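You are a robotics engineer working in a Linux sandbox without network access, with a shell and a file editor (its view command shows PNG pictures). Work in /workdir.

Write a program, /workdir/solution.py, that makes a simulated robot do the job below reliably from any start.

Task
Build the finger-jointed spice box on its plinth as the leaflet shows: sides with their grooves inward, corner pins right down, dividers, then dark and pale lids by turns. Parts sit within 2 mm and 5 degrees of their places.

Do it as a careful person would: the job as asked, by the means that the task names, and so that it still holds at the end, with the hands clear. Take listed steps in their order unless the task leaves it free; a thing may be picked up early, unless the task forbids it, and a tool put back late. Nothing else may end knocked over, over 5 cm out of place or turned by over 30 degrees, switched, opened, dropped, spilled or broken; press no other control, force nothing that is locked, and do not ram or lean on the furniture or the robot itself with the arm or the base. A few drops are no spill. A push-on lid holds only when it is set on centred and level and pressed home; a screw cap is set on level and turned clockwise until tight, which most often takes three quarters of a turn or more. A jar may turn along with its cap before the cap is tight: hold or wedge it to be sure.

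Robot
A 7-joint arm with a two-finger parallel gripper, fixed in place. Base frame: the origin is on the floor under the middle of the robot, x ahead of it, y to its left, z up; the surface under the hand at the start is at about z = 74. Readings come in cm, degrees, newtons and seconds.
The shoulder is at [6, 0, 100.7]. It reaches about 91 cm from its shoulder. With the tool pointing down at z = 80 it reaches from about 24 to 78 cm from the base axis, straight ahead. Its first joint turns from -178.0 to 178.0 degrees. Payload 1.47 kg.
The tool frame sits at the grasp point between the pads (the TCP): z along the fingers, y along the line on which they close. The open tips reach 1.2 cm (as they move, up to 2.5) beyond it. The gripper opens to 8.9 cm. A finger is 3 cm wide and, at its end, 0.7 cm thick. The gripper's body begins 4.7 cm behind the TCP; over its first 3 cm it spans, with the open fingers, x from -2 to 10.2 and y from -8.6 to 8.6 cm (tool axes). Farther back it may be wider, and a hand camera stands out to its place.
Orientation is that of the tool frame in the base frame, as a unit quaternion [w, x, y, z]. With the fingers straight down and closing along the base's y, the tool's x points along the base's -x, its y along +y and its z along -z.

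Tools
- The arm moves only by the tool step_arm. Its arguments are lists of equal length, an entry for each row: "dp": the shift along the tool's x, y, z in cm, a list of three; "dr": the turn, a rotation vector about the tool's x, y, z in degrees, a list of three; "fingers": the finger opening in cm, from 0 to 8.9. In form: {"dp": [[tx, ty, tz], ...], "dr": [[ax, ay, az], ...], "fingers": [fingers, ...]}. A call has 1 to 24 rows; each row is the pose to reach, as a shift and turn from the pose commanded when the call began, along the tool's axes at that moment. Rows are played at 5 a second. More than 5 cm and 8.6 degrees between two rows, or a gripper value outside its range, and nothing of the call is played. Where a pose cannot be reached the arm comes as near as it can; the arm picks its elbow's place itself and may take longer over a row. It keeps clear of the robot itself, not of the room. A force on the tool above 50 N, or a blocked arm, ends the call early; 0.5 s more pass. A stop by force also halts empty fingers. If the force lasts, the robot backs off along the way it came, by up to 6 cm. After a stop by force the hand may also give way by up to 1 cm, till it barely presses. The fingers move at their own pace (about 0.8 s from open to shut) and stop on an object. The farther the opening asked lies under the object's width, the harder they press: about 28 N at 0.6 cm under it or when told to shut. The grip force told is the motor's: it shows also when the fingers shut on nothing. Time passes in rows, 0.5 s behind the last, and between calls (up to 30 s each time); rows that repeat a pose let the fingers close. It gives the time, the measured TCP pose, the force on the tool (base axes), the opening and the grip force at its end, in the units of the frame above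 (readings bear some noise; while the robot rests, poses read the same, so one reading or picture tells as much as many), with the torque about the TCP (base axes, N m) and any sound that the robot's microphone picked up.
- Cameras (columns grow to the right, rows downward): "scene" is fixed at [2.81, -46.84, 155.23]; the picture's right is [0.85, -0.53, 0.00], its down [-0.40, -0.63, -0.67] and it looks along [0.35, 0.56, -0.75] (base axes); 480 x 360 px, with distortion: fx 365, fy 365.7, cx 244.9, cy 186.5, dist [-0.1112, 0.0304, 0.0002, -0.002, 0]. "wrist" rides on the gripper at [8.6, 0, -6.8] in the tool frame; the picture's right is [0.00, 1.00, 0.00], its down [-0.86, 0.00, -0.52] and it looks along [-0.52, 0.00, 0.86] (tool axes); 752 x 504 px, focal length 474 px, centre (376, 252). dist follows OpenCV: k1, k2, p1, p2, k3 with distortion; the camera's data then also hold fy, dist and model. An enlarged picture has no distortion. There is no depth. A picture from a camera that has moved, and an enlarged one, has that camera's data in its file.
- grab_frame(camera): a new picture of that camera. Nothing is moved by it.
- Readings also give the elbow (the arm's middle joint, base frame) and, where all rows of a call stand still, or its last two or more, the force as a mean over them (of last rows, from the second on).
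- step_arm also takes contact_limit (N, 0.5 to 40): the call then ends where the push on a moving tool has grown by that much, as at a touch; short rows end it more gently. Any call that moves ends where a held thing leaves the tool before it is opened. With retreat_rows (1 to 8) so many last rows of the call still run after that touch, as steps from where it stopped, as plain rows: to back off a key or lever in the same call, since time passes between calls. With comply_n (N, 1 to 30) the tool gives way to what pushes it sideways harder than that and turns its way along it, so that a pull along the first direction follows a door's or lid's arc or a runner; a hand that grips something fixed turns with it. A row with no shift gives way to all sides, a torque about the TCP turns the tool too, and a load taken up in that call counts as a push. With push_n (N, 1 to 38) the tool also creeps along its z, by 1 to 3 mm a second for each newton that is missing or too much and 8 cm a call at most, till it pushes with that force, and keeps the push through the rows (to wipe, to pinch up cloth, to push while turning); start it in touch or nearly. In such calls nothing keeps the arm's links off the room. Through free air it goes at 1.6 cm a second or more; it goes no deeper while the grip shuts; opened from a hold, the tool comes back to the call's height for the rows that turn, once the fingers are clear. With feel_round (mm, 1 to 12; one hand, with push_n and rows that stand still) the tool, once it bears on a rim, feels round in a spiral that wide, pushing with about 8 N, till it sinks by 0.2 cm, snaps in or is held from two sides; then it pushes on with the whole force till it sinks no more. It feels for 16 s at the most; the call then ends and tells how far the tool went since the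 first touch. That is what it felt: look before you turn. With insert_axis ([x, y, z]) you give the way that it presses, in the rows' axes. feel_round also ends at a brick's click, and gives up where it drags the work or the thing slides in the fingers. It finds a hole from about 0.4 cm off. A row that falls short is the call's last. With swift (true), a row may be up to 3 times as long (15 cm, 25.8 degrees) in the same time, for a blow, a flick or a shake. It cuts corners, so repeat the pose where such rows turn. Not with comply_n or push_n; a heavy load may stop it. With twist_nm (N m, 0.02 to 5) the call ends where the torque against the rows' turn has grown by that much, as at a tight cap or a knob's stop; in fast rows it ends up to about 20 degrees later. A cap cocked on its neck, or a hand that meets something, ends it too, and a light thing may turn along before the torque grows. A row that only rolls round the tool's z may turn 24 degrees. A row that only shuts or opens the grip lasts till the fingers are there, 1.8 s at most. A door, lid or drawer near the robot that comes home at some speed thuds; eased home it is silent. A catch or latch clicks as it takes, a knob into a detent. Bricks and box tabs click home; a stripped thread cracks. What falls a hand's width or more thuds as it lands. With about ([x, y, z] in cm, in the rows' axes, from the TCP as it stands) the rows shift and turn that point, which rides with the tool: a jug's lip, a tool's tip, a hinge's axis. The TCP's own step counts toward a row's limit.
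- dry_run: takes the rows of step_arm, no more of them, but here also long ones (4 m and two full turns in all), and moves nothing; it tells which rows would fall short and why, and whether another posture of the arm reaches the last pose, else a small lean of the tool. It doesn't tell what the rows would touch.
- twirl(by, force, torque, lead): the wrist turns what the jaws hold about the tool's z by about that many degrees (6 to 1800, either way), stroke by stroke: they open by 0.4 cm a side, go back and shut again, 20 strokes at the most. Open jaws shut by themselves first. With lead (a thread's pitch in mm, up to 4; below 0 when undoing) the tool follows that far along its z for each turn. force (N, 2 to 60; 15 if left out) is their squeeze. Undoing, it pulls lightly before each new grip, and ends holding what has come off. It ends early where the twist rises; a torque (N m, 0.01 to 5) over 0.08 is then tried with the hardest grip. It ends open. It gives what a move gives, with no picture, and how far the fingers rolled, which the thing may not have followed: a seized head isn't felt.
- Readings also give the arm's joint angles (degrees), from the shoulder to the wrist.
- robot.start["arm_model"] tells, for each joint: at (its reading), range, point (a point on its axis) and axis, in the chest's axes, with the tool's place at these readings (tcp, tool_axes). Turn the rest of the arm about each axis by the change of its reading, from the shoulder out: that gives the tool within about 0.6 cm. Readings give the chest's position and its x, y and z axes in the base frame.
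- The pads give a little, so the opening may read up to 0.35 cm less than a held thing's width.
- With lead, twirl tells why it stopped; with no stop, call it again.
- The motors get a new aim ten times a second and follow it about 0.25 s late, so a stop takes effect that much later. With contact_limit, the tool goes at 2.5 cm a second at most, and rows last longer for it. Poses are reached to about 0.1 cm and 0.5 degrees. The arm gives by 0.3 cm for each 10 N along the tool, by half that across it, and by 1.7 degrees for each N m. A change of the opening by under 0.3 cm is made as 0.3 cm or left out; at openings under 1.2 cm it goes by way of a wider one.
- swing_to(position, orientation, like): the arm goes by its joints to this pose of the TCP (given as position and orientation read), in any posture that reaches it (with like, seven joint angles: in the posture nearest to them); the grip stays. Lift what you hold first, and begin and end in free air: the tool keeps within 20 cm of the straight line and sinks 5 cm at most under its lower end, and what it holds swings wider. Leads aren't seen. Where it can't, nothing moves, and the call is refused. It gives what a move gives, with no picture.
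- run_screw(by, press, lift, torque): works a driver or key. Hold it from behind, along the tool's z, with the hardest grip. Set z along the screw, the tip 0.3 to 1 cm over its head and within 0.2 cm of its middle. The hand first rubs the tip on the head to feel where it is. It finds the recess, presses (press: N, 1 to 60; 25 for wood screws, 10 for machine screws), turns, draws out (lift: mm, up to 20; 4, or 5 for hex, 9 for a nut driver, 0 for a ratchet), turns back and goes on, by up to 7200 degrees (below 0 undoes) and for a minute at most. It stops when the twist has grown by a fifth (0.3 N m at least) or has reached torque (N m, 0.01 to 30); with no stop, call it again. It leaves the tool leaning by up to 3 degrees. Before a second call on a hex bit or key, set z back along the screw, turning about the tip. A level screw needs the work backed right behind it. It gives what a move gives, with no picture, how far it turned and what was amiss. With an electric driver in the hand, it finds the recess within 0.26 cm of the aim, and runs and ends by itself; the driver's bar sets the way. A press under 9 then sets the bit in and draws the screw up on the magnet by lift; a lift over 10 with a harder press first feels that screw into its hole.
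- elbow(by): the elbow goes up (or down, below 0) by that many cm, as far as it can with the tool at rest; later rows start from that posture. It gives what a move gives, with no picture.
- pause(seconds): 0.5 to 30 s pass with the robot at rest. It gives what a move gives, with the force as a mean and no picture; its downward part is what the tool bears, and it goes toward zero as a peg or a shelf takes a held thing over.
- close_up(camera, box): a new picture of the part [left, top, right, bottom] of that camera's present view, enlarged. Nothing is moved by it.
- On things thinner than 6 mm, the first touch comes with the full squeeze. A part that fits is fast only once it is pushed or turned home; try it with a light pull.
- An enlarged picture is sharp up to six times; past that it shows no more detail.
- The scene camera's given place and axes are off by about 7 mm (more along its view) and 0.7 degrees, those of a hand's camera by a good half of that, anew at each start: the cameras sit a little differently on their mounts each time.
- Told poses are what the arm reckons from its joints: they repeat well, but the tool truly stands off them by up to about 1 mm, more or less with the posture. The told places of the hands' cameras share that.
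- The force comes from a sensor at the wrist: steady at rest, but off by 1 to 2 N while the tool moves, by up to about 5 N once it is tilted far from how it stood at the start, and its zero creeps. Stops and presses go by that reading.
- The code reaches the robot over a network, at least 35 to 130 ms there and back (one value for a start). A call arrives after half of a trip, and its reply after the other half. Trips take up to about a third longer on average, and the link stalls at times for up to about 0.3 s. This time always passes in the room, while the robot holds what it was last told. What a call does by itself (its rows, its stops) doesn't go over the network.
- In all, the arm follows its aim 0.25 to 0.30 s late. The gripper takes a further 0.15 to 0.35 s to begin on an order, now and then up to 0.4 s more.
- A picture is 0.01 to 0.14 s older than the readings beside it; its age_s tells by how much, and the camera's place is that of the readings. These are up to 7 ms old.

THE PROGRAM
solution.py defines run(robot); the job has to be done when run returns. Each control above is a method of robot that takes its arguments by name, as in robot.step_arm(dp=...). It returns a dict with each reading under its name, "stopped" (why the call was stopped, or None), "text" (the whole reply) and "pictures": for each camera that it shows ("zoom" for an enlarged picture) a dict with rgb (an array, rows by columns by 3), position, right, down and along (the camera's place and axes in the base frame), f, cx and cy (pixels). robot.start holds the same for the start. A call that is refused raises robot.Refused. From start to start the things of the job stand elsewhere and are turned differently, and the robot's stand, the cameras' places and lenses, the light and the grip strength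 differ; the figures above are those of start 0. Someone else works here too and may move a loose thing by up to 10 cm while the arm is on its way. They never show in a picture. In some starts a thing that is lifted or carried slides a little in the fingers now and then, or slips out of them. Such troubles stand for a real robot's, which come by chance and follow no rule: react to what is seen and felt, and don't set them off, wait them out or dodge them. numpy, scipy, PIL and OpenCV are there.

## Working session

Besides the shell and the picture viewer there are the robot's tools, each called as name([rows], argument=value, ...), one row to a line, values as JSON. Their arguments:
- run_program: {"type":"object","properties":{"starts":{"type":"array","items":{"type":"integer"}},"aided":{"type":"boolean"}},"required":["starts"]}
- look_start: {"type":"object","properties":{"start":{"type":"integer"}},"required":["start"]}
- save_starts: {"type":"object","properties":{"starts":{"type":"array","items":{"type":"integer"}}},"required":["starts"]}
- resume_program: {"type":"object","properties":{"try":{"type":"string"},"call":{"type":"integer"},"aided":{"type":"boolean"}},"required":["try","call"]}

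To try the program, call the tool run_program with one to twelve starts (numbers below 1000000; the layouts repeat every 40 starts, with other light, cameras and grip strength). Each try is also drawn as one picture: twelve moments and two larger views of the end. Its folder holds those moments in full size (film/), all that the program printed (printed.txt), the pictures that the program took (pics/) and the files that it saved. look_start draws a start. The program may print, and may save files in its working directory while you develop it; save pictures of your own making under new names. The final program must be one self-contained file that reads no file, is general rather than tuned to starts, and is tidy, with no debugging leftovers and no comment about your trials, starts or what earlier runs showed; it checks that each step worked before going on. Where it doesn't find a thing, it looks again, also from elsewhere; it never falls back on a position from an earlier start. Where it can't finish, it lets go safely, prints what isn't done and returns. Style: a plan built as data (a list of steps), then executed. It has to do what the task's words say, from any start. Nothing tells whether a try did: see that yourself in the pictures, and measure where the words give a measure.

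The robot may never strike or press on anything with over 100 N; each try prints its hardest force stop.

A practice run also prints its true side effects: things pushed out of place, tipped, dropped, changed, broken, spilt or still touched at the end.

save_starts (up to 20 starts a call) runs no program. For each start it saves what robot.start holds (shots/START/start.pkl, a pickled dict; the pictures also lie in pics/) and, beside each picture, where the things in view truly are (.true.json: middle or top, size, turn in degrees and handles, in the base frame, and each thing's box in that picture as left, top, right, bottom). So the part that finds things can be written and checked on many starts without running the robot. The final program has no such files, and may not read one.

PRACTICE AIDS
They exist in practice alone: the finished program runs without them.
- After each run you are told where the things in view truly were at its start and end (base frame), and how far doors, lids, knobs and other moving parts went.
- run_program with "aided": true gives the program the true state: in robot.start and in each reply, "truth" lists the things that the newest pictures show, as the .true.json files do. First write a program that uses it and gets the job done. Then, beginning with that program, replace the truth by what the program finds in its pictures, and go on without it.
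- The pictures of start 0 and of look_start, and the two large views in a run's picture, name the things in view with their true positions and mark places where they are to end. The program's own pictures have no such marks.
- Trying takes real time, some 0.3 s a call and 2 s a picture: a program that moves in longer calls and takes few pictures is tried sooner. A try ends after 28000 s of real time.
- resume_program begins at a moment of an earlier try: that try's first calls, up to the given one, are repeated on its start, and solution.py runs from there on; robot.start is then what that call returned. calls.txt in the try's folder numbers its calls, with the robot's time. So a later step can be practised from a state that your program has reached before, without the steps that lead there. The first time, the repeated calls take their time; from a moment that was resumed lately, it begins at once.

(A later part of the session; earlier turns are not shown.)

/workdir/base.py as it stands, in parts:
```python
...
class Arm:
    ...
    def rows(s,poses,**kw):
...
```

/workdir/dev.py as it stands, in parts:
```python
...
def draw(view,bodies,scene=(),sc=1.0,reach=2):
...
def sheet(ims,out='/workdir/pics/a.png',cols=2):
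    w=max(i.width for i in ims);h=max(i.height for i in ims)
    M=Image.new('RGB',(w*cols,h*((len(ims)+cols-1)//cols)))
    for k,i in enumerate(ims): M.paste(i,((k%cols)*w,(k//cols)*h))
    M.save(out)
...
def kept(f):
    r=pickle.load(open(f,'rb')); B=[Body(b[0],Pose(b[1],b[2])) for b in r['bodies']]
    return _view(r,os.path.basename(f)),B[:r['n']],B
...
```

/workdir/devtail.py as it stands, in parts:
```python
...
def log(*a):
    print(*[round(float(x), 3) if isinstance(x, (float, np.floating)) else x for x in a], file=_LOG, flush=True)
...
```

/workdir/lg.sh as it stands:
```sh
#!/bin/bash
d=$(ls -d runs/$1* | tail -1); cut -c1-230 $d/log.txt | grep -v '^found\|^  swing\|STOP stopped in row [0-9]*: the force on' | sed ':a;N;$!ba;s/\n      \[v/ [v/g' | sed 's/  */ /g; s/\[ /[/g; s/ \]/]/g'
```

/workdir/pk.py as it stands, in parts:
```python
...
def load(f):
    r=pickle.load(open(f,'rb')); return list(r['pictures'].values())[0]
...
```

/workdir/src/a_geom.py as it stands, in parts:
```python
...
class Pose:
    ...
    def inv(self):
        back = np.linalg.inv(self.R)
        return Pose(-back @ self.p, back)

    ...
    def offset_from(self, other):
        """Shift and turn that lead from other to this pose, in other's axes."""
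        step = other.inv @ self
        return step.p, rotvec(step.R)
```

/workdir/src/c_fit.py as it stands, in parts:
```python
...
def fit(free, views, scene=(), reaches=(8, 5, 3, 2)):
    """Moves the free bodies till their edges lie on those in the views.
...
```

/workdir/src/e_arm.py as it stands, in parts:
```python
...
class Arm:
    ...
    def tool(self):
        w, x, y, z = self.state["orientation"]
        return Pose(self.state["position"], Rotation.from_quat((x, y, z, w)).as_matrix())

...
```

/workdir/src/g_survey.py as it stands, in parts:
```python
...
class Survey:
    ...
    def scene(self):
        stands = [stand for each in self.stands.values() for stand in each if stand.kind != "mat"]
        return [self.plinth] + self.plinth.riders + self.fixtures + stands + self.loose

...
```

```bash
cd /workdir; ./lg.sh 024_start57 | sed -n 14,100p | cut -c1-200; ./lg.sh 024_start57 | tail -32
```

```text
 box [-0.04 0.02] -0.035 [v009]
 ledge True 0.062 [0.6 0.1 -0.5] aim-tool [-0.07 0. -0.02]
 slid False [0.4 -0.2 0.8] [0.04 0.01 0.09]
 inspect [-0.08 -0.14]1.0 [v010]
== near long side 121.5
 (state 1)
choice 2.0 True [9.64 67.45 74.25] [-0. 0. 137.1] grasp [-0.21 0. 6.45] [179.3 -0. 15.7] 1.4 goal [0. 5.9 0.] [0. -0. 180.]
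 sight 0.98 [0.08 0.06 0.06] [0.01 -0.12 -0.07] [v011]
 sight 0.94 [0.03 -0. 0.06] [0.04 -0.2 -0.03] [v012]
 gripped 1.4 28.3 [0.5 0.3 -0.6] [v013]
 lined up [0. 0. 0.] [0. 0. 0.]
 SOUND : thud stopped in row 6: the held thing 
 STOP stopped in row 6: the held thing left th [0.5 0.4 -0.6] 0.0
TROUBLE stopped in row 6: the held thing left the tool; the commanded pose is now the measured one
DROPPED long side [9.73 67.3 91.91] in box frame [30.42 -2.69 15.8]
== near long side 139.3
 (state 2)
 examine long side [7.87 65.46 73.81] [v014]
 identify [(0.91, 0.56), (0.9, 0.56), (0.91, 0.56), (0.91, 0.56), (0.26, -0.02)]
 level 0.907 0.902 0.265
choice 36.5 False [6. 63.32 76.41] [-85.6 33. -33.] grasp [4.41 -2.03 3.] [-87.8 -23.5 23.5] 6.0 goal [14.37 55.19 86.51] [-33.7 -85.1 -33.5]
 sight 0.98 [0.07 0.01 -0.01] [0.01 0.12 0.12] [v015]
 sight 0.83 [-0.07 0.04 0.01] [0.18 -0.03 -0.01] [v016]
 gripped 6.01 28.0 [0.7 -0.9 0.7] [v017]
 put down 0 -0.066 [0.2 -0.9 0.2] 6.01
== near long side 226.1
 (state 3)
 examine long side [10.15 54.24 73.81] [v018]
 identify [(0.62, 0.2), (0.53, 0.22), (0.87, 0.12), (0.87, 0.12), (0.22, -0.03)]
 level 0.874 0.2 7.024
choice 9.4 True [8.96 58.38 86.36] [101.5 -47.6 106.5] grasp [0.61 0. 6.62] [-0. -150. -0.] 1.4 goal [0. 5.9 0.] [0. -0. 180.]
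 sight 0.44 [0.02 0.04 0.04] [0.31 -0.15 0.01] [v019]
 sight 0.45 [0.08 0.04 0.25] [0.36 -0.03 -0.11] [v020]
TROUBLE the long side has been moved
== near long side 279.3
 (state 4)
 examine long side [10.49 54.91 73.81] [v021]
 identify [(0.59, 0.13), (0.86, 0.14), (0.86, 0.14), (0.6, 0.14), (0.86, 0.14)]
 level 0.865 0.227 7.001
choice 13.6 True [8.96 58.38 86.37] [38.8 82.7 -28.4] grasp [-0.61 0. 6.62] [173.9 -0. 46.6] 1.4 goal [0. 5.9 0.] [0. -0. 180.]
 sight 0.4 [-0.02 -0.03 0.01] [-0.4 0.1 0.01] [v022]
 sight 0.49 [-0.07 -0.03 0.26] [-0.19 -0.03 -0.14] [v023]
TROUBLE the long side has been moved
== near long side 338.4
 (state 5)
 examine long side [10.41 55.01 73.81] [v024]
 identify [(0.86, 0.14), (0.33, -1.95), (0.86, 0.14), (0.86, 0.14), (0.86, 0.14)]
 level 0.862 0.234 7.017
choice 18.2 False [8.97 58.38 86.36] [38.8 82.7 -28.4] grasp [-4.72 0. 6.62] [173.9 -0. 46.6] 1.4 goal [5.61 63.3 74.4] [0.3 0.1 137.]
 sight 0.41 [-0.02 -0.05 0.02] [-0.39 0.14 0.01] [v025]
 sight 0.47 [-0.09 -0.03 0.29] [-0.21 0. -0.05] [v026]
TROUBLE the long side has been moved
== near long side 398.5
 (state 6)
 examine long side [10.47 55.02 73.81] [v027]
 identify [(0.32, -1.95), (0.32, -1.95), (0.34, -1.95), (0.9, 0.11), (0.88, 0.14)]
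 level 0.88 0.241 6.97
choice 18.4 False [8.95 58.37 86.38] [38.8 82.6 -28.5] grasp [-0.8 0. 6.52] [166.3 -0. 68.9] 1.4 goal [9.51 67.48 74.36] [0.4 -0.1 137.]
 sight 0.45 [-0.02 0.02 0.08] [-0.18 0.12 0.15] [v028]
 sight 0.51 [-0.08 0. 0.27] [-0.19 -0.02 -0.13] [v029]
TROUBLE the long side has been moved
== near long side 458.6
 (state 7)
 examine long side [10.45 55.02 73.81] [v030]
 identify [(0.33, -1.95), (0.68, 0.14), (0.9, 0.11), (0.68, 0.14), (0.9, 0.11)]
 level 0.898 0.241 7.004
choice 18.5 False [13.33 54.26 86.37] [-102.2 33.4 97.4] grasp [-4.72 -0. -0.62] [46.6 0. 173.9] 1.4 goal [5.63 63.3 80.4] [-65.8 -167.3 0.1]
 sight 0.95 [-0.1 -0. -0.09] [0.17 0.21 -0.13] [v031]
 sight 0.88 [-0.05 -0.01 -0.08] [-0.12 0.12 0.11] [v032]
 gripped 1.4 27.7 [0.9 -0.2 -0.7] [v033]
 put down 0 -0.004 [0.5 0. 0.2] 1.4
== near long side 541.1
 (state 8)
 examine long side [5.5 63.48 73.81] [v034]
 identify [(0.65, 0.17), (0.94, 0.18), (0.94, 0.18), (0.42, 0.22), (0.94, 0.18)]
 level 0.938 0.937 1.036
choice 0.8 True [5.54 63.42 74.28] [-0. 0. 137.3] grasp [-0. -0. 6.22] [180. -0. 0.] 1.4 goal [0. 5.9 0.] [0. -0. 180.]
 sight 0.92 [0.07 0.02 0.06] [0.07 -0.15 -0.1] [v035]
 sight 0.89 [0.05 0.02 0.04] [0.11 -0.04 0.02] [v036]
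 gripped 1.4 27.9 [0. -1.1 0.3] [v037]
 lined up [0. 0. 0.] [0. 0. 0.]
 hold 0.52 0.47 [0.02 -0.01 -0.05] [-0. 0.07 0.12]
 box [0.03 -0.05] -0.021 [v038]
 hold 0.55 0.49 [0. -0. -0.01] [0. -0.04 0.03]
 box [0.02 -0.03] 0.012 [v039]
 hold 0.89 0.71 [-0.01 -0. -0.02] [0. 0.02 -0.06]
 box [0.07 0.] -0.059 [v040]
 box [0.01 0.05] -0.154 [v106]
 lowered (0, 0, 0) -0.03 [-1.2 -1.4 -0.4] [0.19, -0.16, 0.0] aim-tool [-0.05 -0.03 -0.02]
 pressed 2.5 True 0.031 0.037 [-1.7 -1.7 -0.3]
 inspect [-0.02 -0.16]1.0 [-0.01 0.04]1.0 [0.01 0.]1.0 [-0.13 -0.05]0.9 [-0.01 0.02]0.7 [0.02 -0.05]0.9 [v107]
== dark lid on bay 3 1268.0
 (state 21)
choice 3.5 True [51.09 42.87 73.71] [-0. 0. 124.7] grasp [-0.23 0.06 4.45] [176.5 -23.2 15.4] 1.58 goal [-2.75 0. 5.4] [-0. 0. -90.]
 sight 0.97 [-0.12 0.08 0.03] [-0.01 0. -0.09] [v108]
 sight 0.92 [-0.03 -0. 0.02] [0.03 0.18 0.06] [v109]
 gripped 1.6 27.9 [-1.5 -1. -0.8] [v110]
 lined up [0.17 -0.02 0.] [-0.03 -0.01 0.]
 hold 0.64 0.52 [0.05 -0.02 0.07] [0.01 0.03 0.22]
 box [0.02 0.05] 0.015 [v111]
 lowered (0, 0, 0) -0.033 [-1.3 -1.2 -0.2] [0.21, -0.21, 0.0] aim-tool [-0. -0.05 -0.03]
 pressed 2.5 True -0.005 0.007 [-1.5 -1. -0.6]
 inspect [-0.01 -0.16]1.0 [-0.01 0.1]1.0 [0.01 0.01]1.0 [-0.1 -0.05]0.9 [0. 0.01]0.6 [0.07 -0.02]0.9 [0.05 -0.03]0.6 [v112]
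== pale lid on bay 4 1319.2
 (state 22)
choice 1.4 True [70.12 28.96 73.83] [-0. 0. -126.3] grasp [0.24 0. 4.45] [-0. -170. -0.] 1.58 goal [-8.25 0. 5.4] [-0. -0. 90.]
 sight 0.92 [0.08 -0.01 -0.07] [-0.02 -0.07 -0.01] [v113]
 sight 0.94 [-0.02 0.01 0.05] [-0.03 -0.09 -0.08] [v114]
 gripped 1.6 27.7 [-1.3 -1.3 -0.4] [v115]
 lined up [0.07 0.01 0.] [-0.18 0.01 0.]
 hold 0.81 0.48 [-0.01 0. 0.01] [-0. -0.23 0.12]
 box [0.01 0.04] -0.072 [v116]
 lowered (0, 0, 0) -0.031 [-1.1 -1.4 -0.4] [0.26, -0.22, 0.0] aim-tool [-0.04 -0.05 -0.03]
 pressed 2.5 True -0.015 -0.003 [-1.1 -1.7 -0.4]
 inspect [-0.01 -0.18]0.9 [0.01 0.08]1.0 [0.02 -0.]1.0 [-0.11 -0.06]1.0 [0.02 -0.01]0.7 [0.06 -0.04]0.9 [0.06 -0.05]0.4 [0.08 -0.06]0.9 [v117]
 pushed far long side [0.04 -0.03 0.02] [-0.9 -0.7 -0.8]
 inspect [0.03 -0.14]1.0 [-0.02 0.1]1.0 [0.03 -0.01]1.0 [-0.12 -0.04]1.0 [0.01 -0.01]0.7 [0.07 -0.03]1.0 [0.05 -0.03]0.4 [0.07 -0.04]0.9 [v118]
 pushed far long side [0.05 -0.01 0.03] [-0.7 -0.9 -0.8]
 inspect [0.03 -0.13]1.0 [0. 0.1]1.0 [0.03 -0.]1.0 [-0.09 -0.03]1.0 [0.03 -0.]0.7 [0.07 -0.02]0.9 [0.07 -0.01]0.4 [0.06 -0.04]0.8 [v119]
```

```bash
cd /workdir; ./lg.sh 024_start58 | grep -A32 "== right short" | head -50| cut -c1-200; ./lg.sh 024_start58 | tail -22;  ./lg.sh 024_start59 | tail -22; ./lg.sh 024_start56 | grep -m1 -A3 "== long div"
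```

```text
== right short side 227.0
 (state 3)
choice 0.2 True [38.55 48.12 74.25] [-0. -0. 83.1] grasp [-0. -0. 6.22] [180. -0. 0.] 1.4 goal [-11.45 0. 0.] [-0. 0. -90.]
 sight 0.97 [0.04 0.03 0.01] [0.08 -0.03 -0.16] [v025]
 sight 0.97 [-0.01 0.02 0.03] [0.09 0.07 0.06] [v026]
 gripped 1.4 27.5 [0.8 -0.3 0.8] [v027]
 lined up [0.06 -0.04 0.] [-0.05 0.03 0.]
 hold 0.92 0.9 [-0.01 0. -0.01] [0. 0.13 0.07]
 box [0. 0.03] 0.015 [v028]
 hold 0.94 0.92 [-0. -0. 0.] [-0. 0.04 0.04]
 box [-0. 0.04] -0.005 [v029]
 hold 0.92 0.84 [-0. -0. 0.01] [-0. 0.05 -0.01]
 box [-0.02 0.04] 0.006 [v030]
 ledge True 0.093 [0.7 -0.4 0.9] aim-tool [-0.04 0.03 -0.03]
 slid False [-0.1 -1. 0.7] [0.02 0.03 0.11]
 inspect [-0.03 -0.09]0.5 [0.04 0.04]1.0 [0.4 -0.01]1.0 [-0.03 0.02]1.0 [v031]
TROUBLE a side stands off its place
== far long side 276.9
 (state 4)
 examine long side [50.44 21.83 73.82] [v032]
 identify [(0.47, 0.14), (0.46, 0.17), (0.35, 0.21), (0.46, 0.14), (0.96, 0.22)]
 level 0.96 0.959 0.217
 examine short side [46.74 27.22 73.82] [v033]
 identify [(0.42, -1.99), (0.6, 0.11), (0.44, -1.94), (0.6, 0.11), (0.98, 0.15)]
 level 0.98 0.98 0.052
choice 0.7 True [52.75 16. 76.08] [-0. -0. 90.2] grasp [-0. -0. 6.22] [180. -0. 0.] 1.4 goal [0. -5.9 0.] [0. 0. -0.]
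 sight 0.99 [0.05 0.03 0.07] [0.07 -0.05 -0.01] [v034]
 sight 0.98 [0.01 0.01 0.01] [0.04 -0.06 0.03] [v035]
 gripped 1.4 28.0 [0.3 -0.6 0.6] [v036]
 lined up [0. 0. 0.] [0. 0. 0.]
 hold 0.96 0.84 [0.03 0. -0.] [-0. -0.02 0.06]
 box [-0.01 0.02] -0.008 [v037]
 inspect [0.07 0.05]1.0 [-0.01 0.02]1.0 [0.01 -0.05]0.9 [v038]
 lined up [0.04 0.05 0.] [-0.03 0.04 0.]
 hold 0.42 0.4 [-0.02 -0.05 -0.06] [0.03 -0.04 0.22]
 box [0.03 0.] -0.023 [v097]
 lowered (0, 0, 0) -0.157 [-0.2 0. 0.5] [0.03, -0.02, 0.02] aim-tool [-0.02 -0. -0.03]
 pressed 2.5 True 0.032 0.047 [-0.2 -0.2 0.5]
 inspect [0.02 0.03]0.9 [-0.04 -0.03]0.9 [0.09 -0.04]0.9 [0.05 0.05]1.0 [0.05 -0.04]0.7 [0.03 0.02]0.9 [0.03 -0.07]0.6 [v098]
== pale lid on bay 4 1004.7
 (state 17)
choice 0.4 True [53.66 -10.12 73.82] [-0. 0. -104.6] grasp [0. -0. 4.23] [173.9 46.6 0.] 1.58 goal [-8.25 0. 5.4] [-0. 0. -90.]
 sight 0.91 [0.06 0. -0.12] [0.07 0.16 -0.] [v099]
 sight 0.91 [0.06 -0.02 0.13] [0.03 0.27 -0.17] [v100]
 gripped 1.55 28.0 [-0.4 -0.7 -0.1] [v101]
 lined up [0.06 0.09 0.] [-0. 0.02 0.]
 hold 0.75 0.46 [0.02 -0.01 0.04] [-0.01 0.01 0.28]
 box [0.06 0.04] -0.057 [v102]
 lowered (0, 0, 0) -0.016 [-0.7 -0.5 0.3] [0.06, -0.07, 0.02] aim-tool [-0.07 -0.03 -0.02]
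 pressed 2.5 True -0.045 -0.033 [-0.2 -0.4 0.5]
 inspect [0.01 0.13]1.0 [-0.04 -0.03]0.9 [0.06 -0.12]1.0 [0.05 0.01]1.0 [0.06 -0.07]0.7 [0.04 0.01]0.8 [0.03 -0.15]0.5 [0.08 -0.01]0.8 [v103]
 pushed dark lid on bay 3 [0.02 0.01 0.02] [-0.1 -0.3 0.2]
 inspect [0.03 0.14]1.0 [-0.05 -0.01]0.9 [0.05 -0.11]1.0 [0.05 0.03]1.0 [0.07 -0.06]0.7 [0.04 0.04]0.8 [0.02 -0.05]0.5 [0.08 0.02]0.9 [v104]
 pushed near long side [-0. 0.01 0.01] [-0.4 -0.8 -0.1]
 inspect [0.03 0.02]0.9 [-0.02 -0.04]1.0 [0.03 -0.16]1.0 [0.05 0.]1.0 [0.06 -0.03]0.7 [0.03 -0.03]0.8 [0.02 -0.04]0.5 [0.06 -0.06]0.9 [v105]
 pressed 2.5 True -0.022 -0.004 [-0.6 0.1 1.1]
 inspect [-0.06 -0.14]0.9 [-0.03 0.04]1.0 [0.02 -0.03]1.0 [-0.05 -0.01]1.0 [0.06 -0.]0.7 [0.01 -0.04]0.9 [0.15 0.16]0.6 [v088]
== pale lid on bay 4 856.1
 (state 15)
choice 3.3 True [73.62 -34.03 73.8] [0. 0. 77.5] grasp [0.12 0.45 4.58] [99.4 -129.5 17.5] 1.58 goal [-8.25 -0. 5.4] [0. -0. 90.]
 sight 0.94 [0.04 0.06 0.06] [-0.04 0.02 0.02] [v089]
 sight 0.93 [0. -0.01 0.04] [-0.1 0.04 0.03] [v090]
 gripped 1.6 25.7 [0.1 0.2 0.7] [v091]
 lined up [0.05 0.03 0.] [-0.15 0.06 0.]
 hold 0.84 0.55 [0. 0.03 -0.01] [0.17 -0.04 0.32]
 box [0.02 -0.04] -0.077 [v092]
 lowered (0, 0, 0) -0.021 [0.1 0.1 0.8] [-0.05, 0.01, -0.01] aim-tool [0.02 0.02 -0.02]
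 pressed 2.5 True -0.042 -0.024 [-0.1 0.3 1.]
 inspect [-0.07 -0.14]0.9 [-0.04 0.02]1.0 [-0. -0.05]1.0 [-0.05 -0.02]1.0 [0.03 -0.01]0.7 [-0. -0.05]0.9 [0.17 0.11]0.5 [-0.03 -0.02]0.7 [v093]
 pushed far long side [0.04 -0.04 0.04] [0.4 0. 0.4]
 inspect [-0.04 -0.13]1.0 [-0.03 0.03]0.9 [-0. -0.06]1.0 [-0.07 -0.04]1.0 [0.03 -0.05]0.7 [-0. -0.05]1.0 [0.16 -0.06]0.6 [-0.04 -0.04]0.7 [v094]
 pushed dark lid on bay 3 [0.01 0.01 0.02] [0.1 0.3 0.7]
 inspect [-0.09 -0.12]0.9 [-0.03 0.07]1.0 [-0. -0.04]1.0 [-0.05 -0.01]1.0 [0.03 -0.23]0.7 [-0. -0.03]0.9 [0.16 0.15]0.5 [-0.03 -0.01]0.9 [v095]
 pushed dark lid on bay 1 [0.05 -0.03 0.02] [0.2 -0.1 0.8]
 inspect [-0.05 -0.16]1.0 [-0.03 0.04]0.9 [-0. -0.07]1.0 [-0.05 -0.04]1.0 [0.02 -0.25]0.8 [-0.01 -0.06]1.0 [0.16 -0.06]0.5 [-0.03 -0.05]0.9 [v096]
 pushed dark lid on bay 3 [0.02 0.05 0.05] [-0.2 0.3 0.6]
 inspect [-0.07 -0.13]0.9 [-0.04 0.08]1.0 [0. -0.04]1.0 [-0.06 -0.02]1.0 [0.02 -0.24]0.7 [-0.01 -0.03]0.9 [0.16 0.17]0.5 [-0.04 -0.02]0.9 [v097]
== long divider 445.9
 (state 8)
choice 101.6 True [64.64 53.62 74.39] [0. 0. 98.] grasp [0. 0. 4.88] [0. 180. 0.] 0.5 goal [0. -0. 0.5] [0. 0. 180.]
TROUBLE the long divider cannot be taken as it lies
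```

```bash
cd /workdir; ls shots | tr '\n' ' '; ls shots/0 shots/0/pics; python3 -c "
import json,glob
t=json.load(open(glob.glob('shots/16/pics/*scene.true.json')[0]))
t=t if isinstance(t,list) else t['things']
for x in t[:3]+t[-12:]: print(str(x)[:330])
"; ls runs/024_start59 | grep -v "\.pk"; for s in 57 58 59; do grep inspect runs/024_start$s/log.txt | sed 's/  */ /g; s/\[ /[/g; s/ \]/]/g' | cut -c1-80; grep calibrated runs/024_start$s/log.txt; done; cat t17.py
```

```text
0 1 10 11 12 13 14 15 16 17 18 19 2 20 21 22 23 24 25 26 27 28 29 3 30 31 32 33 34 35 36 37 38 39 4 5 6 7 8 9 shots/0:
pics
start.pkl

shots/0/pics:
000_scene.json
000_scene.png
000_scene.true.json
000_wrist.json
000_wrist.png
000_wrist.true.json
{'name': 'long finger-jointed side', 'centre': [53.5, 52.0, 77.4], 'size': [24.3, 1.4, 6.0], 'yaw': 98.0, 'tilt': 0, 'foot_top_z': [74.4, 80.4], 'box': [137, 236, 195, 307]}
{'name': 'short finger-jointed side', 'centre': [42.2, 50.4, 77.4], 'size': [13.2, 1.4, 6.0], 'yaw': 98.0, 'tilt': 0, 'foot_top_z': [74.4, 80.4], 'box': [186, 265, 218, 308]}
{'name': 'long finger-jointed side', 'centre': [59.2, 52.8, 77.4], 'size': [24.3, 1.4, 6.0], 'yaw': 98.0, 'tilt': 0, 'foot_top_z': [74.4, 80.4], 'box': [121, 230, 181, 299]}
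{'name': 'long divider', 'centre': [64.6, 53.5, 76.7], 'size': [22.1, 0.5, 4.7], 'yaw': -82.0, 'tilt': 0, 'foot_top_z': [74.4, 79.1], 'box': [110, 230, 163, 287]}
{'name': 'cross divider', 'centre': [39.0, -4.3, 77.1], 'size': [11.0, 0.5, 5.5], 'yaw': -94.0, 'tilt': 0, 'foot_top_z': [74.4, 79.9], 'box': [304, 180, 324, 205]}
{'name': 'cross divider', 'centre': [43.8, -4.6, 77.1], 'size': [11.0, 0.5, 5.5], 'yaw': -94.0, 'tilt': 0, 'foot_top_z': [74.4, 79.9], 'box': [293, 175, 313, 200]}
{'name': 'cross divider', 'centre': [48.6, -4.9, 77.1], 'size': [11.0, 0.5, 5.5], 'yaw': -94.0, 'tilt': 0, 'foot_top_z': [74.4, 79.9], 'box': [283, 170, 302, 194]}
{'name': 'brass corner pin', 'centre': [46.7, -17.8, 78.8], 'size': [1.1, 1.1, 8.5], 'yaw': -90.0, 'tilt': 0, 'foot_top_z': [74.6, 83.1], 'box': [314, 154, 317, 168]}
{'name': 'brass corner pin', 'centre': [51.5, -17.8, 78.8], 'size': [1.1, 1.1, 8.5], 'yaw': -90.0, 'tilt': 0, 'foot_top_z': [74.6, 83.1], 'box': [303, 151, 306, 164]}
{'name': 'brass corner pin', 'centre': [46.7, -22.6, 78.8], 'size': [1.1, 1.1, 8.5], 'yaw': -90.0, 'tilt': 0, 'foot_top_z': [74.6, 83.1], 'box': [320, 149, 323, 162]}
{'name': 'brass corner pin', 'centre': [51.5, -22.6, 78.8], 'size': [1.1, 1.1, 8.5], 'yaw': -90.0, 'tilt': 0, 'foot_top_z': [74.6, 83.1], 'box': [309, 145, 312, 159]}
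{'name': 'walnut bay lid', 'centre': [70.2, -5.3, 75.6], 'size': [10.8, 5.4, 3.3], 'yaw': -96.0, 'tilt': 0, 'foot_top_z': [74.0, 77.3], 'box': [230, 158, 259, 177]}
{'name': 'pine bay lid', 'centre': [55.3, -7.2, 75.6], 'size': [10.8, 5.4, 3.3], 'yaw': -90.0, 'tilt': 0, 'foot_top_z': [74.0, 77.3], 'box': [265, 169, 293, 189]}
{'name': 'walnut bay lid', 'centre': [62.8, -20.7, 75.6], 'size': [10.8, 5.4, 3.3], 'yaw': 70.0, 'tilt': 0, 'foot_top_z': [74.0, 77.3], 'box': [268, 149, 297, 165]}
{'name': 'pine bay lid', 'centre': [83.8, -22.6, 75.6], 'size': [10.8, 5.4, 3.3], 'yaw': -107.0, 'tilt': 0, 'foot_top_z': [74.0, 77.3], 'box': [230, 132, 258, 146]}
calls.txt
film
film.png
log.txt
pics
printed.txt
solution.py
 inspect [-0.08 -0.14]1.0
 inspect [-0.09 -0.13]1.0 [0.12 0.01]0.9
 inspect [-0.1 -0.14]0.9 [0.05 0.03]0.9 [0.05 -0.04]1.0
 inspect [-0.01 -0.16]0.9 [0.05 0.01]1.0 [0.04 -0.05]1.0 [-0.03 -0.06]1.0
 inspect [-0.01 -0.15]1.0 [0.02 0.02]1.0 [0.05 -0.07]1.0 [-0.04 -0.07]1.0
 inspect [-0. -0.09]0.9 [0.04 0.02]1.0 [0.04 -0.03]1.0 [-0.02 -0.03]1.0
 inspect [-0.02 -0.1]1.0 [-0.01 0.01]1.0 [0.02 -0.03]1.0 [-0.04 -0.06]1.0
 inspect [0.01 -0.09]0.9 [0. 0.01]1.0 [0.03 -0.03]1.0 [-0.01 -0.11]0.9
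 inspect [0. -0.13]0.9 [-0. 0.]0.9 [0.02 -0.01]0.9 [-0.12 -0.06]0.9
 inspect [0.01 -0.12]0.9 [-0.01 0.01]0.9 [0.02 -0.01]0.9 [-0.12 -0.04]0.9
 inspect [-0.03 -0.09]0.9 [-0.03 0.03]1.0 [-0.01 0.01]0.9 [-0.14 -0.01]0.9
 inspect [0.04 -0.08]0.9 [0.02 0.05]1.0 [0.04 0.02]0.9 [-0.08 -0.01]0.9
 inspect [0. -0.13]1.0 [-0.01 0.]1.0 [0. -0.02]1.0 [-0.12 -0.05]0.9 [-0.02 -0.02
 inspect [-0.02 -0.16]1.0 [-0.01 0.04]1.0 [0.01 0.]1.0 [-0.13 -0.05]0.9 [-0.01 0
 inspect [-0.01 -0.16]1.0 [-0.01 0.1]1.0 [0.01 0.01]1.0 [-0.1 -0.05]0.9 [0. 0.01
 inspect [-0.01 -0.18]0.9 [0.01 0.08]1.0 [0.02 -0.]1.0 [-0.11 -0.06]1.0 [0.02 -0
 inspect [0.03 -0.14]1.0 [-0.02 0.1]1.0 [0.03 -0.01]1.0 [-0.12 -0.04]1.0 [0.01 -
 inspect [0.03 -0.13]1.0 [0. 0.1]1.0 [0.03 -0.]1.0 [-0.09 -0.03]1.0 [0.03 -0.]0.
calibrated [29.37 43.92 76.11] [  0.   -0.  135.1] [-0.26  0.06 -0.55] [-0.3  0.   0.2] 0.961
 inspect [-0.04 -0.06]1.0
 inspect [-0.04 -0.07]1.0 [0.05 0.02]0.9
 inspect [-0.04 -0.07]1.0 [0.04 0.05]1.0 [0.15 -0.02]1.0
 inspect [-0.03 -0.09]0.5 [0.04 0.04]1.0 [0.4 -0.01]1.0 [-0.03 0.02]1.0
 inspect [0.07 0.05]1.0 [-0.01 0.02]1.0 [0.01 -0.05]0.9
 inspect [0.04 0.09]1.0 [-0.03 0.01]1.0 [-0.01 -0.06]1.0 [0.06 0.1]1.0
 inspect [0.02 0.02]1.0 [-0.03 -0.01]1.0 [-0.03 -0.08]1.0 [0.04 -0.03]1.0
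 inspect [0.05 0.05]1.0 [-0.02 0.03]1.0 [0.04 -0.04]0.9 [0.06 0.03]1.0
 inspect [0.03 0.01]1.0 [-0.03 -0.06]1.0 [0.05 -0.05]1.0 [0.06 -0.01]1.0
 inspect [0.04 0.01]1.0 [-0.04 -0.05]1.0 [0.02 -0.06]0.9 [0.06 -0.01]1.0
 inspect [0.04 0.05]1.0 [-0.04 -0.04]0.9 [0.03 -0.07]0.9 [0.09 0.03]0.9
 inspect [0.05 0.02]1.0 [-0.02 -0.03]0.9 [0.07 -0.06]0.9 [0.08 0.03]0.9
 inspect [0.02 0.02]1.0 [-0.02 -0.03]0.9 [0.04 -0.05]1.0 [0.06 0.04]0.9
 inspect [0.01 -0.01]1.0 [-0.04 -0.07]0.9 [0.03 -0.08]1.0 [0.04 -0.]0.9
 inspect [0.05 -0.01]1.0 [0. -0.06]0.9 [0.07 -0.06]0.7 [0.09 0.02]1.0 [0.01 -0.2
 inspect [0.04 0.03]0.9 [-0.01 -0.01]0.9 [0.05 -0.03]0.8 [0.08 0.05]1.0 [0.07 -0
 inspect [0.02 0.03]0.9 [-0.04 -0.03]0.9 [0.09 -0.04]0.9 [0.05 0.05]1.0 [0.05 -0
 inspect [0.01 0.13]1.0 [-0.04 -0.03]0.9 [0.06 -0.12]1.0 [0.05 0.01]1.0 [0.06 -0
 inspect [0.03 0.14]1.0 [-0.05 -0.01]0.9 [0.05 -0.11]1.0 [0.05 0.03]1.0 [0.07 -0
 inspect [0.03 0.02]0.9 [-0.02 -0.04]1.0 [0.03 -0.16]1.0 [0.05 0.]1.0 [0.06 -0.0
calibrated [46.78 15.31 76.12] [ 0.  -0.  90.2] [ 0.23  0.18 -0.39] [ 0.3 -0.3 -0.2] 0.972
 inspect [-0.1 -0.03]1.0
 inspect [-0.1 -0.03]1.0 [0.05 -0.02]1.0
 inspect [-0.12 -0.04]1.0 [-0.02 -0.]1.0 [0.02 -0.02]1.0
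 inspect [-0.06 -0.07]1.0 [-0.02 0.01]1.0 [-0.01 -0.04]1.0 [-0.05 -0.01]1.0
 inspect [-0.03 -0.05]1.0 [-0.02 0.04]1.0 [0.01 -0.07]1.0 [-0.02 0.01]1.0
 inspect [0. -0.06]1.0 [0.01 0.02]1.0 [0.03 -0.07]1.0 [0.01 -0.01]1.0
 inspect [-0.03 -0.08]1.0 [-0.03 -0.01]1.0 [-0. -0.06]1.0 [-0.05 -0.06]1.0
 inspect [-0.02 -0.13]1.0 [-0.01 -0.03]1.0 [0.02 -0.09]1.0 [-0.03 -0.11]1.0
 inspect [-0.04 -0.1]0.9 [-0.03 0.]1.0 [-0. -0.06]0.9 [-0.04 -0.04]0.9
 inspect [-0.05 -0.11]0.9 [-0.03 -0.]0.9 [-0.01 -0.05]0.9 [-0.05 -0.03]0.9
 inspect [-0.07 -0.11]0.8 [-0.04 -0.01]0.8 [-0.01 -0.05]0.9 [-0.06 -0.04]1.0
 inspect [-0.07 -0.12]0.7 [-0.04 0.]0.9 [-0. -0.06]0.9 [-0.06 -0.02]1.0
 inspect [-0.06 -0.14]0.7 [-0.03 -0.02]0.9 [0.01 -0.08]1.0 [-0.05 -0.04]1.0 [0.0
 inspect [-0.07 -0.12]1.0 [-0.04 0.01]1.0 [0. -0.06]1.0 [-0.05 -0.02]1.0 [0.04 -
 inspect [-0.06 -0.14]0.9 [-0.03 0.04]1.0 [0.02 -0.03]1.0 [-0.05 -0.01]1.0 [0.06
 inspect [-0.07 -0.14]0.9 [-0.04 0.02]1.0 [-0. -0.05]1.0 [-0.05 -0.02]1.0 [0.03 
 inspect [-0.04 -0.13]1.0 [-0.03 0.03]0.9 [-0. -0.06]1.0 [-0.07 -0.04]1.0 [0.03 
 inspect [-0.09 -0.12]0.9 [-0.03 0.07]1.0 [-0. -0.04]1.0 [-0.05 -0.01]1.0 [0.03 
 inspect [-0.05 -0.16]1.0 [-0.03 0.04]0.9 [-0. -0.07]1.0 [-0.05 -0.04]1.0 [0.02 
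 inspect [-0.07 -0.13]0.9 [-0.04 0.08]1.0 [0. -0.04]1.0 [-0.06 -0.02]1.0 [0.02 -
calibrated [46.81  5.25 76.16] [-0.   0.  90.1] [ 0.26 -0.21 -0.28] [-0.3 -0.4 -0.3] 0.977
from dev import *
ims=[]
for run in sys.argv[1:]:
    d=sorted(glob.glob(f'runs/{run}*'))[-1]; n=len(glob.glob(d+'/state_*.pk'))-1
    b=state(run,n); f=sorted(glob.glob(d+'/pics/*wrist.png'))[-1]
    j=json.load(open(f[:-4]+'.json')); j['rgb']=np.array(Image.open(f).convert('RGB'))
    v=View(j,camera_of(j)@b.arm.seat.inv,8.9,b.arm.mount); v.name=run
    b.plinth.put(b.datum)
    for s in PLAN:
        if s not in b.placed:
            b.placed[s]=Body(s.kind,b.datum@s.seat); b.plinth.riders.append(b.placed[s]); b.loose=[]
    top={s:p for s,p in b.placed.items() if s.kind.endswith(('lid','side'))}
    for s,p in top.items():
        if s.kind.endswith('lid'): p.pose=b.datum@s.seat
    sup=fit({p:(0.2,0.2,0,0,0,1) for p in top.values()},[v],b.scene,(6,4,3,2))
    for s,p in top.items():
        q=b.datum.inv@p.pose; print(run,s.name,round(sup[p],2),(q.p-s.seat.p)[:2].round(2),round((rotvec(q.R@s.seat.R.T)[2]+90)%180-90,2))
    ims.append(draw(v,list(top.values()),b.scene,2).crop((250,100,1300,750)))
sheet(ims[:2])
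```

```bash
cd /workdir; cat show.py; cat > t25.py <<'E'
from dev import *
ims=[]
for f in ['runs/024_start59/v093_inspect.pk','runs/024_start57/v117_inspect.pk']:
    v,b,B=kept(f); im=draw(v,b,B,sc=2.2); ims.append(im.crop((280,200,1380,850)))
sheet(ims,cols=1)
E
python3 t25.py
```

```text
from dev import *
run=sorted(glob.glob(f'runs/{sys.argv[1]}*'))[-1]; sc=float(sys.argv[2]); ims=[]
for n in sys.argv[3:]:
    v,B,S=kept(glob.glob(f'{run}/v{int(n):03d}_*.pk')[0]); ims.append(draw(v,B,S,sc))
sheet(ims,cols=2 if len(ims)<=4 else 3)
```

View /workdir/pics/a.png

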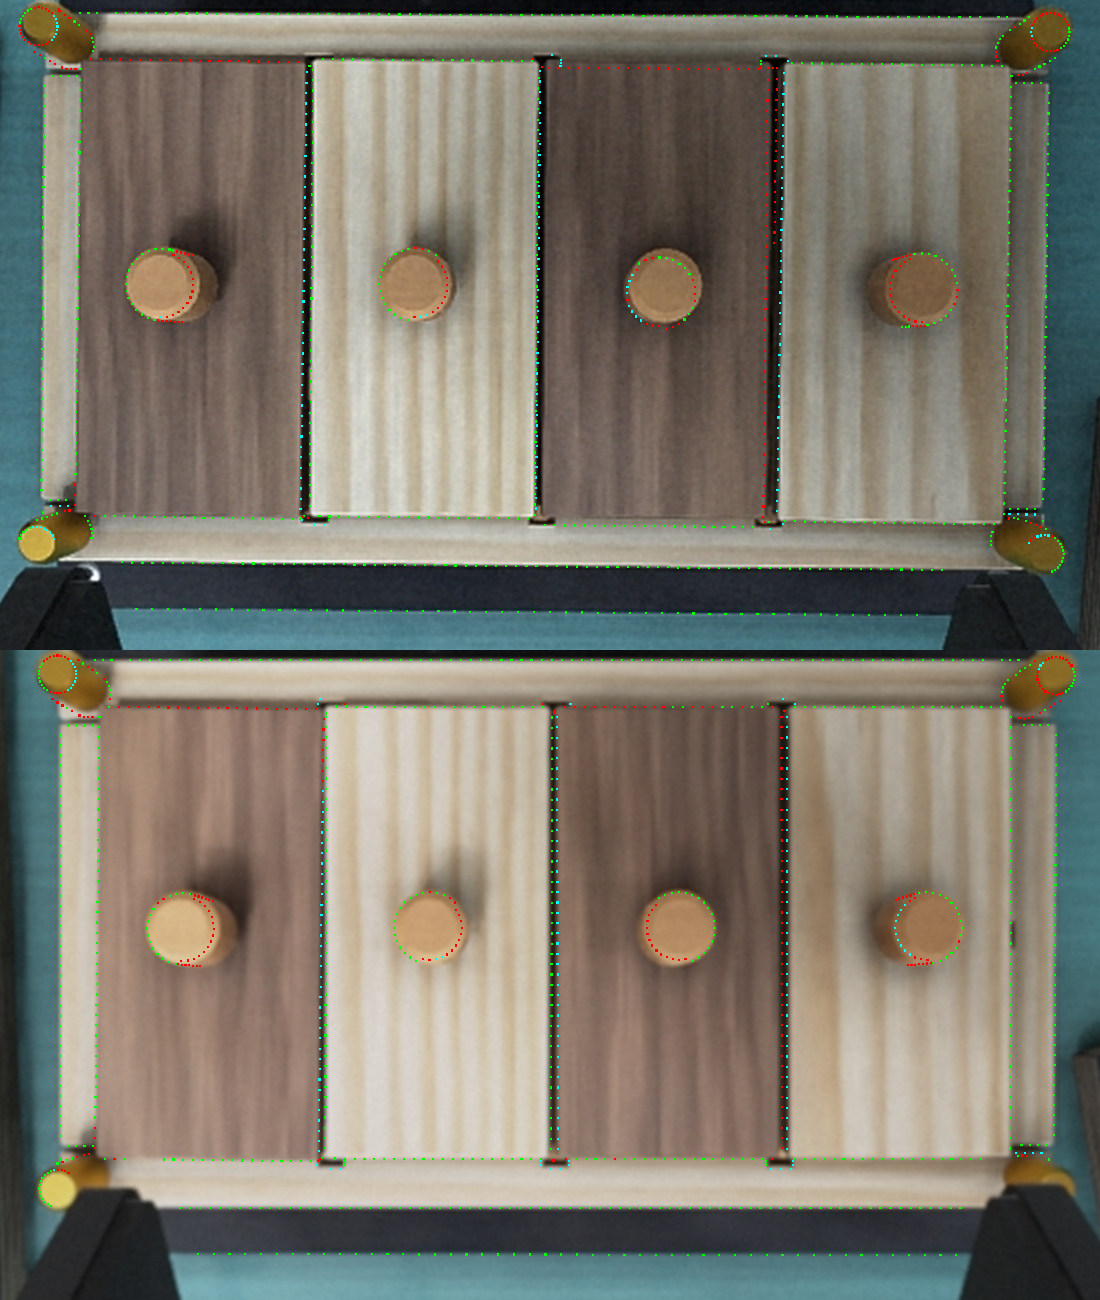

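```bash
cd /workdir; export OMP_NUM_THREADS=1; cat > t26.py <<'E'
from dev import *
for run in sys.argv[1:]:
  print(run)
  for f in sorted(glob.glob(f'runs/{run}/v*_inspect.pk')):
    v,b,B=kept(f); pl=b[0]; d=pl.pose
    sides=[x for x in b if x.kind.endswith('side')]
    if len(sides)<4: continue
    s=fit({pl:(0.2,0.2,0,0,0,0.3)},[v],B,(4,3,2))[pl]
    o=pl.pose.offset_from(d)
    m=np.mean([d.inv(x.pose.p) for x in sides],0)
    print(f[-15:],round(s,2),o[0][:2],round(o[1][2],2),'sides mean',m[:2],'rel',m[:2]-o[0][:2], v.tool.p)
E
python3 t26.py 024_start57 024_start58 024_start59
```

```text
024_start57
v055_inspect.pk 0.97 [-0.    -0.002] 0.01 sides mean [ 0.012 -0.065] rel [ 0.012 -0.063] [25.531 40.092 96.917]
v060_inspect.pk 0.99 [0.    0.012] -0.01 sides mean [ 0.003 -0.066] rel [ 0.003 -0.078] [25.585 40.059 96.939]
v065_inspect.pk 0.97 [0.    0.023] 0.02 sides mean [ 0.016 -0.034] rel [ 0.016 -0.057] [25.498 40.025 96.935]
v070_inspect.pk 0.99 [0.   0.01] 0.05 sides mean [-0.011 -0.047] rel [-0.011 -0.057] [25.557 40.091 96.95 ]
v075_inspect.pk 0.97 [0.    0.009] 0.03 sides mean [ 0.009 -0.057] rel [ 0.009 -0.066] [25.552 40.031 96.914]
v082_inspect.pk 1.0 [ 0.088 -0.007] 0.1 sides mean [-0.027 -0.049] rel [-0.115 -0.041] [25.541 40.096 97.012]
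v087_inspect.pk 1.0 [0.    0.002] 0.03 sides mean [-0.025 -0.039] rel [-0.025 -0.04 ] [25.479 40.098 96.938]
v092_inspect.pk 0.97 [-0.     0.027] 0.0 sides mean [-0.051 -0.017] rel [-0.051 -0.044] [25.51  40.051 96.916]
v097_inspect.pk 1.0 [-0.     0.038] -0.02 sides mean [ 0.003 -0.007] rel [ 0.003 -0.045] [25.467 40.075 96.92 ]
v102_inspect.pk 0.99 [0.    0.001] 0.05 sides mean [-0.032 -0.047] rel [-0.032 -0.048] [25.583 40.085 96.943]
v107_inspect.pk 1.0 [0.    0.023] -0.01 sides mean [-0.037 -0.042] rel [-0.037 -0.065] [25.53  40.068 96.957]
v112_inspect.pk 0.99 [0.    0.016] 0.02 sides mean [-0.029 -0.026] rel [-0.029 -0.042] [25.556 40.072 96.941]
v117_inspect.pk 0.99 [-0.    -0.004] 0.04 sides mean [-0.024 -0.042] rel [-0.024 -0.038] [25.571 40.043 96.919]
v118_inspect.pk 1.0 [ 0.    -0.013] 0.02 sides mean [-0.02  -0.023] rel [-0.02  -0.011] [25.532 40.082 96.97 ]
v119_inspect.pk 1.0 [-0.    -0.013] -0.01 sides mean [-0.004 -0.018] rel [-0.004 -0.005] [25.538 40.074 96.922]
024_start58
v031_inspect.pk 0.99 [0.    0.008] 0.0 sides mean [ 0.094 -0.011] rel [ 0.094 -0.019] [41.293 15.275 96.929]
v043_inspect.pk 0.99 [-0.008  0.014] 0.05 sides mean [0.016 0.033] rel [0.023 0.02 ] [41.331 15.295 96.919]
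v048_inspect.pk 1.0 [-0.017 -0.006] 0.0 sides mean [ 0.002 -0.025] rel [ 0.019 -0.019] [41.313 15.239 96.944]
v053_inspect.pk 1.0 [0.008 0.023] -0.02 sides mean [0.031 0.021] rel [ 0.023 -0.002] [41.298 15.284 96.93 ]
v058_inspect.pk 1.0 [0.01  0.005] -0.0 sides mean [ 0.027 -0.027] rel [ 0.016 -0.032] [41.326 15.265 96.892]
v063_inspect.pk 1.0 [-0.    -0.004] 0.01 sides mean [ 0.021 -0.03 ] rel [ 0.021 -0.026] [41.309 15.312 96.962]
v068_inspect.pk 1.0 [0.    0.012] 0.0 sides mean [ 0.029 -0.007] rel [ 0.029 -0.019] [41.287 15.318 96.984]
v073_inspect.pk 0.99 [-0.     0.007] 0.03 sides mean [ 0.045 -0.011] rel [ 0.045 -0.018] [41.252 15.315 96.98 ]
v078_inspect.pk 1.0 [-0.     0.011] -0.01 sides mean [ 0.024 -0.003] rel [ 0.024 -0.014] [41.335 15.246 96.935]
v083_inspect.pk 0.99 [-0.    -0.019] 0.04 sides mean [ 0.01  -0.039] rel [ 0.01 -0.02] [41.368 15.26  96.953]
v088_inspect.pk 1.0 [-0.    -0.015] 0.06 sides mean [ 0.051 -0.028] rel [ 0.051 -0.013] [41.354 15.289 96.908]
v093_inspect.pk 1.0 [0.    0.017] 0.02 sides mean [0.038 0.01 ] rel [ 0.038 -0.007] [41.3   15.308 96.936]
v098_inspect.pk 1.0 [0.    0.018] 0.01 sides mean [0.03 0.  ] rel [ 0.03  -0.017] [41.308 15.267 96.958]
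v103_inspect.pk 1.0 [-0. -0.] 0.0 sides mean [ 0.019 -0.002] rel [ 0.019 -0.002] [41.351 15.244 96.971]
v104_inspect.pk 1.0 [0.    0.016] 0.01 sides mean [0.019 0.011] rel [ 0.019 -0.005] [41.311 15.313 96.923]
v105_inspect.pk 1.0 [0.    0.012] -0.01 sides mean [ 0.02  -0.044] rel [ 0.02  -0.056] [41.354 15.291 96.887]
024_start59
v033_inspect.pk 1.0 [-0.014 -0.007] 0.0 sides mean [-0.035 -0.026] rel [-0.021 -0.019] [41.396  5.222 96.981]
v038_inspect.pk 1.0 [0.002 0.017] 0.01 sides mean [-0.014 -0.019] rel [-0.016 -0.035] [41.359  5.21  97.005]
v043_inspect.pk 1.0 [ 0.006 -0.002] -0.0 sides mean [ 0.012 -0.029] rel [ 0.006 -0.028] [41.389  5.29  97.017]
v048_inspect.pk 1.0 [ 0.011 -0.005] 0.01 sides mean [-0.026 -0.051] rel [-0.037 -0.046] [41.358  5.273 97.053]
v053_inspect.pk 1.0 [-0.003 -0.027] -0.02 sides mean [-0.009 -0.091] rel [-0.005 -0.063] [41.357  5.243 96.973]
v058_inspect.pk 1.0 [-0.132  0.016] -0.02 sides mean [-0.028 -0.048] rel [ 0.105 -0.064] [41.354  5.243 96.998]
v063_inspect.pk 1.0 [-0.12   0.005] -0.01 sides mean [-0.035 -0.048] rel [ 0.085 -0.053] [41.334  5.261 97.027]
v068_inspect.pk 1.0 [-0.063  0.002] 0.0 sides mean [-0.047 -0.055] rel [ 0.017 -0.057] [41.4    5.182 96.98 ]
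v073_inspect.pk 1.0 [-0.056 -0.004] -0.02 sides mean [-0.043 -0.047] rel [ 0.013 -0.044] [41.39   5.201 96.992]
v078_inspect.pk 1.0 [-0.061 -0.025] -0.01 sides mean [-0.032 -0.068] rel [ 0.029 -0.043] [41.389  5.245 96.986]
v083_inspect.pk 1.0 [-0.09   0.005] -0.02 sides mean [-0.038 -0.045] rel [ 0.053 -0.05 ] [41.384  5.202 97.008]
v088_inspect.pk 1.0 [-0.     0.028] -0.02 sides mean [-0.03  -0.038] rel [-0.03  -0.066] [41.364  5.228 97.009]
v093_inspect.pk 0.83 [0.    0.009] 0.02 sides mean [-0.039 -0.048] rel [-0.039 -0.057] [41.336  5.22  96.969]
v094_inspect.pk 1.0 [-0.067 -0.007] 0.01 sides mean [-0.036 -0.051] rel [ 0.031 -0.044] [41.396  5.19  97.006]
v095_inspect.pk 1.0 [-0.    0.02] -0.0 sides mean [-0.044 -0.026] rel [-0.044 -0.047] [41.327  5.197 96.963]
v096_inspect.pk 0.83 [-0.003 -0.014] -0.05 sides mean [-0.032 -0.057] rel [-0.029 -0.044] [41.363  5.227 97.009]
v097_inspect.pk 1.0 [-0.128  0.017] 0.02 sides mean [-0.041 -0.028] rel [ 0.087 -0.045] [41.324  5.228 96.993]
```

```bash
cd /workdir; cat > t27.py <<'E'
import glob,re,sys,numpy as np
np.set_printoptions(precision=2,suppress=True,linewidth=200)
A=[];P=[];F=[];E=[]
for d in sorted(sum((glob.glob(f'runs/{r}*') for r in sys.argv[1:]),[])):
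    step=None;rows={};first={}
    for l in open(d+'/log.txt'):
        if l.startswith('=='): step=' '.join(l.split()[1:-1])
        if l.startswith('  inspect'):
            v=np.array([[float(x) for x in m.split()] for m in re.findall(r'\[([^\]]*)\]',l)])
            rows.setdefault(step,v); last=v
    try:
        f=np.array([rows[s][-1] for s in ('far long side','near long side','left short side','right short side')]).ravel()
    except KeyError: continue
    print(d[5:],'placed',f,'pins',rows.get('corner pin 4',np.zeros((4,2)))[:4].ravel(),'end',last[:4].ravel() if len(last)==8 else '')
    F.append(f)
    if 'corner pin 4' in rows: P.append(rows['corner pin 4'][:4].ravel())
for X in (F,P): print(np.mean(X,0),np.std(X,0))
E
python3 t27.py 023 024
```

```text
023_start48 placed [-0.03 -0.07  0.17  0.05  0.03 -0.01 -0.09 -0.01] pins [-0.02 -0.11 -0.01 -0.01  0.   -0.06 -0.06 -0.05] end 
023_start49 placed [-0.1  -0.07 -0.02  0.07  0.05 -0.03 -0.05  0.04] pins [-0.05 -0.   -0.01 -0.03 -0.06 -0.06 -0.06 -0.06] end 
023_start50 placed [-0.15 -0.01  0.02  0.05  0.06  0.04 -0.02  0.03] pins [-0.01 -0.04 -0.01  0.01  0.02 -0.02 -0.02 -0.01] end 
023_start51 placed [-0.05 -0.05  0.05  0.05  0.06 -0.01 -0.05  0.02] pins [ 0.05 -0.1   0.05 -0.01  0.08 -0.08 -0.   -0.03] end 
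023_start52 placed [-0.08 -0.09  0.    0.02  0.05 -0.05 -0.03 -0.07] pins [-0.03 -0.11 -0.02 -0.03 -0.   -0.06 -0.04 -0.08] end 
023_start53 placed [-0.04 -0.03 -0.01  0.02 -0.    0.06 -0.13 -0.06] pins [ 0.01 -0.11  0.03 -0.02  0.04 -0.08 -0.03 -0.04] end 
023_start54 placed [-0.1  -0.05  0.12  0.1   0.15  0.08 -0.07  0.16] pins [ 0.01 -0.02 -0.01  0.05  0.02  0.03 -0.05 -0.01] end 
023_start55 placed [-0.13  0.   -0.03  0.02  0.07 -0.03 -0.09 -0.  ] pins [0. 0. 0. 0. 0. 0. 0. 0.] end 
024_start56 placed [-0.02 -0.06  0.03  0.    0.01  0.03 -0.04 -0.07] pins [-0.01 -0.06 -0.01 -0.01  0.02 -0.   -0.02 -0.06] end 
024_start57 placed [-0.08 -0.14  0.12  0.01  0.05 -0.04 -0.03 -0.06] pins [ 0.01 -0.09  0.    0.01  0.03 -0.03 -0.01 -0.11] end [ 0.03 -0.13  0.    0.1   0.03 -0.   -0.09 -0.03]
024_start58 placed [-0.04 -0.06  0.05  0.02  0.15 -0.02 -0.03  0.02] pins [ 0.04  0.01 -0.04 -0.05  0.02 -0.06  0.06 -0.01] end [ 0.03  0.02 -0.02 -0.04  0.03 -0.16  0.05  0.  ]
024_start59 placed [-0.1  -0.03  0.05 -0.02  0.02 -0.02 -0.05 -0.01] pins [-0.02 -0.13 -0.01 -0.03  0.02 -0.09 -0.03 -0.11] end [-0.07 -0.13 -0.04  0.08  0.   -0.04 -0.06 -0.02]
[-0.08 -0.06  0.05  0.03  0.06 -0.   -0.06 -0.  ] [0.04 0.04 0.06 0.03 0.05 0.04 0.03 0.06]
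[-0.   -0.07 -0.   -0.01  0.02 -0.05 -0.02 -0.05] [0.03 0.05 0.02 0.03 0.03 0.04 0.03 0.04]
```

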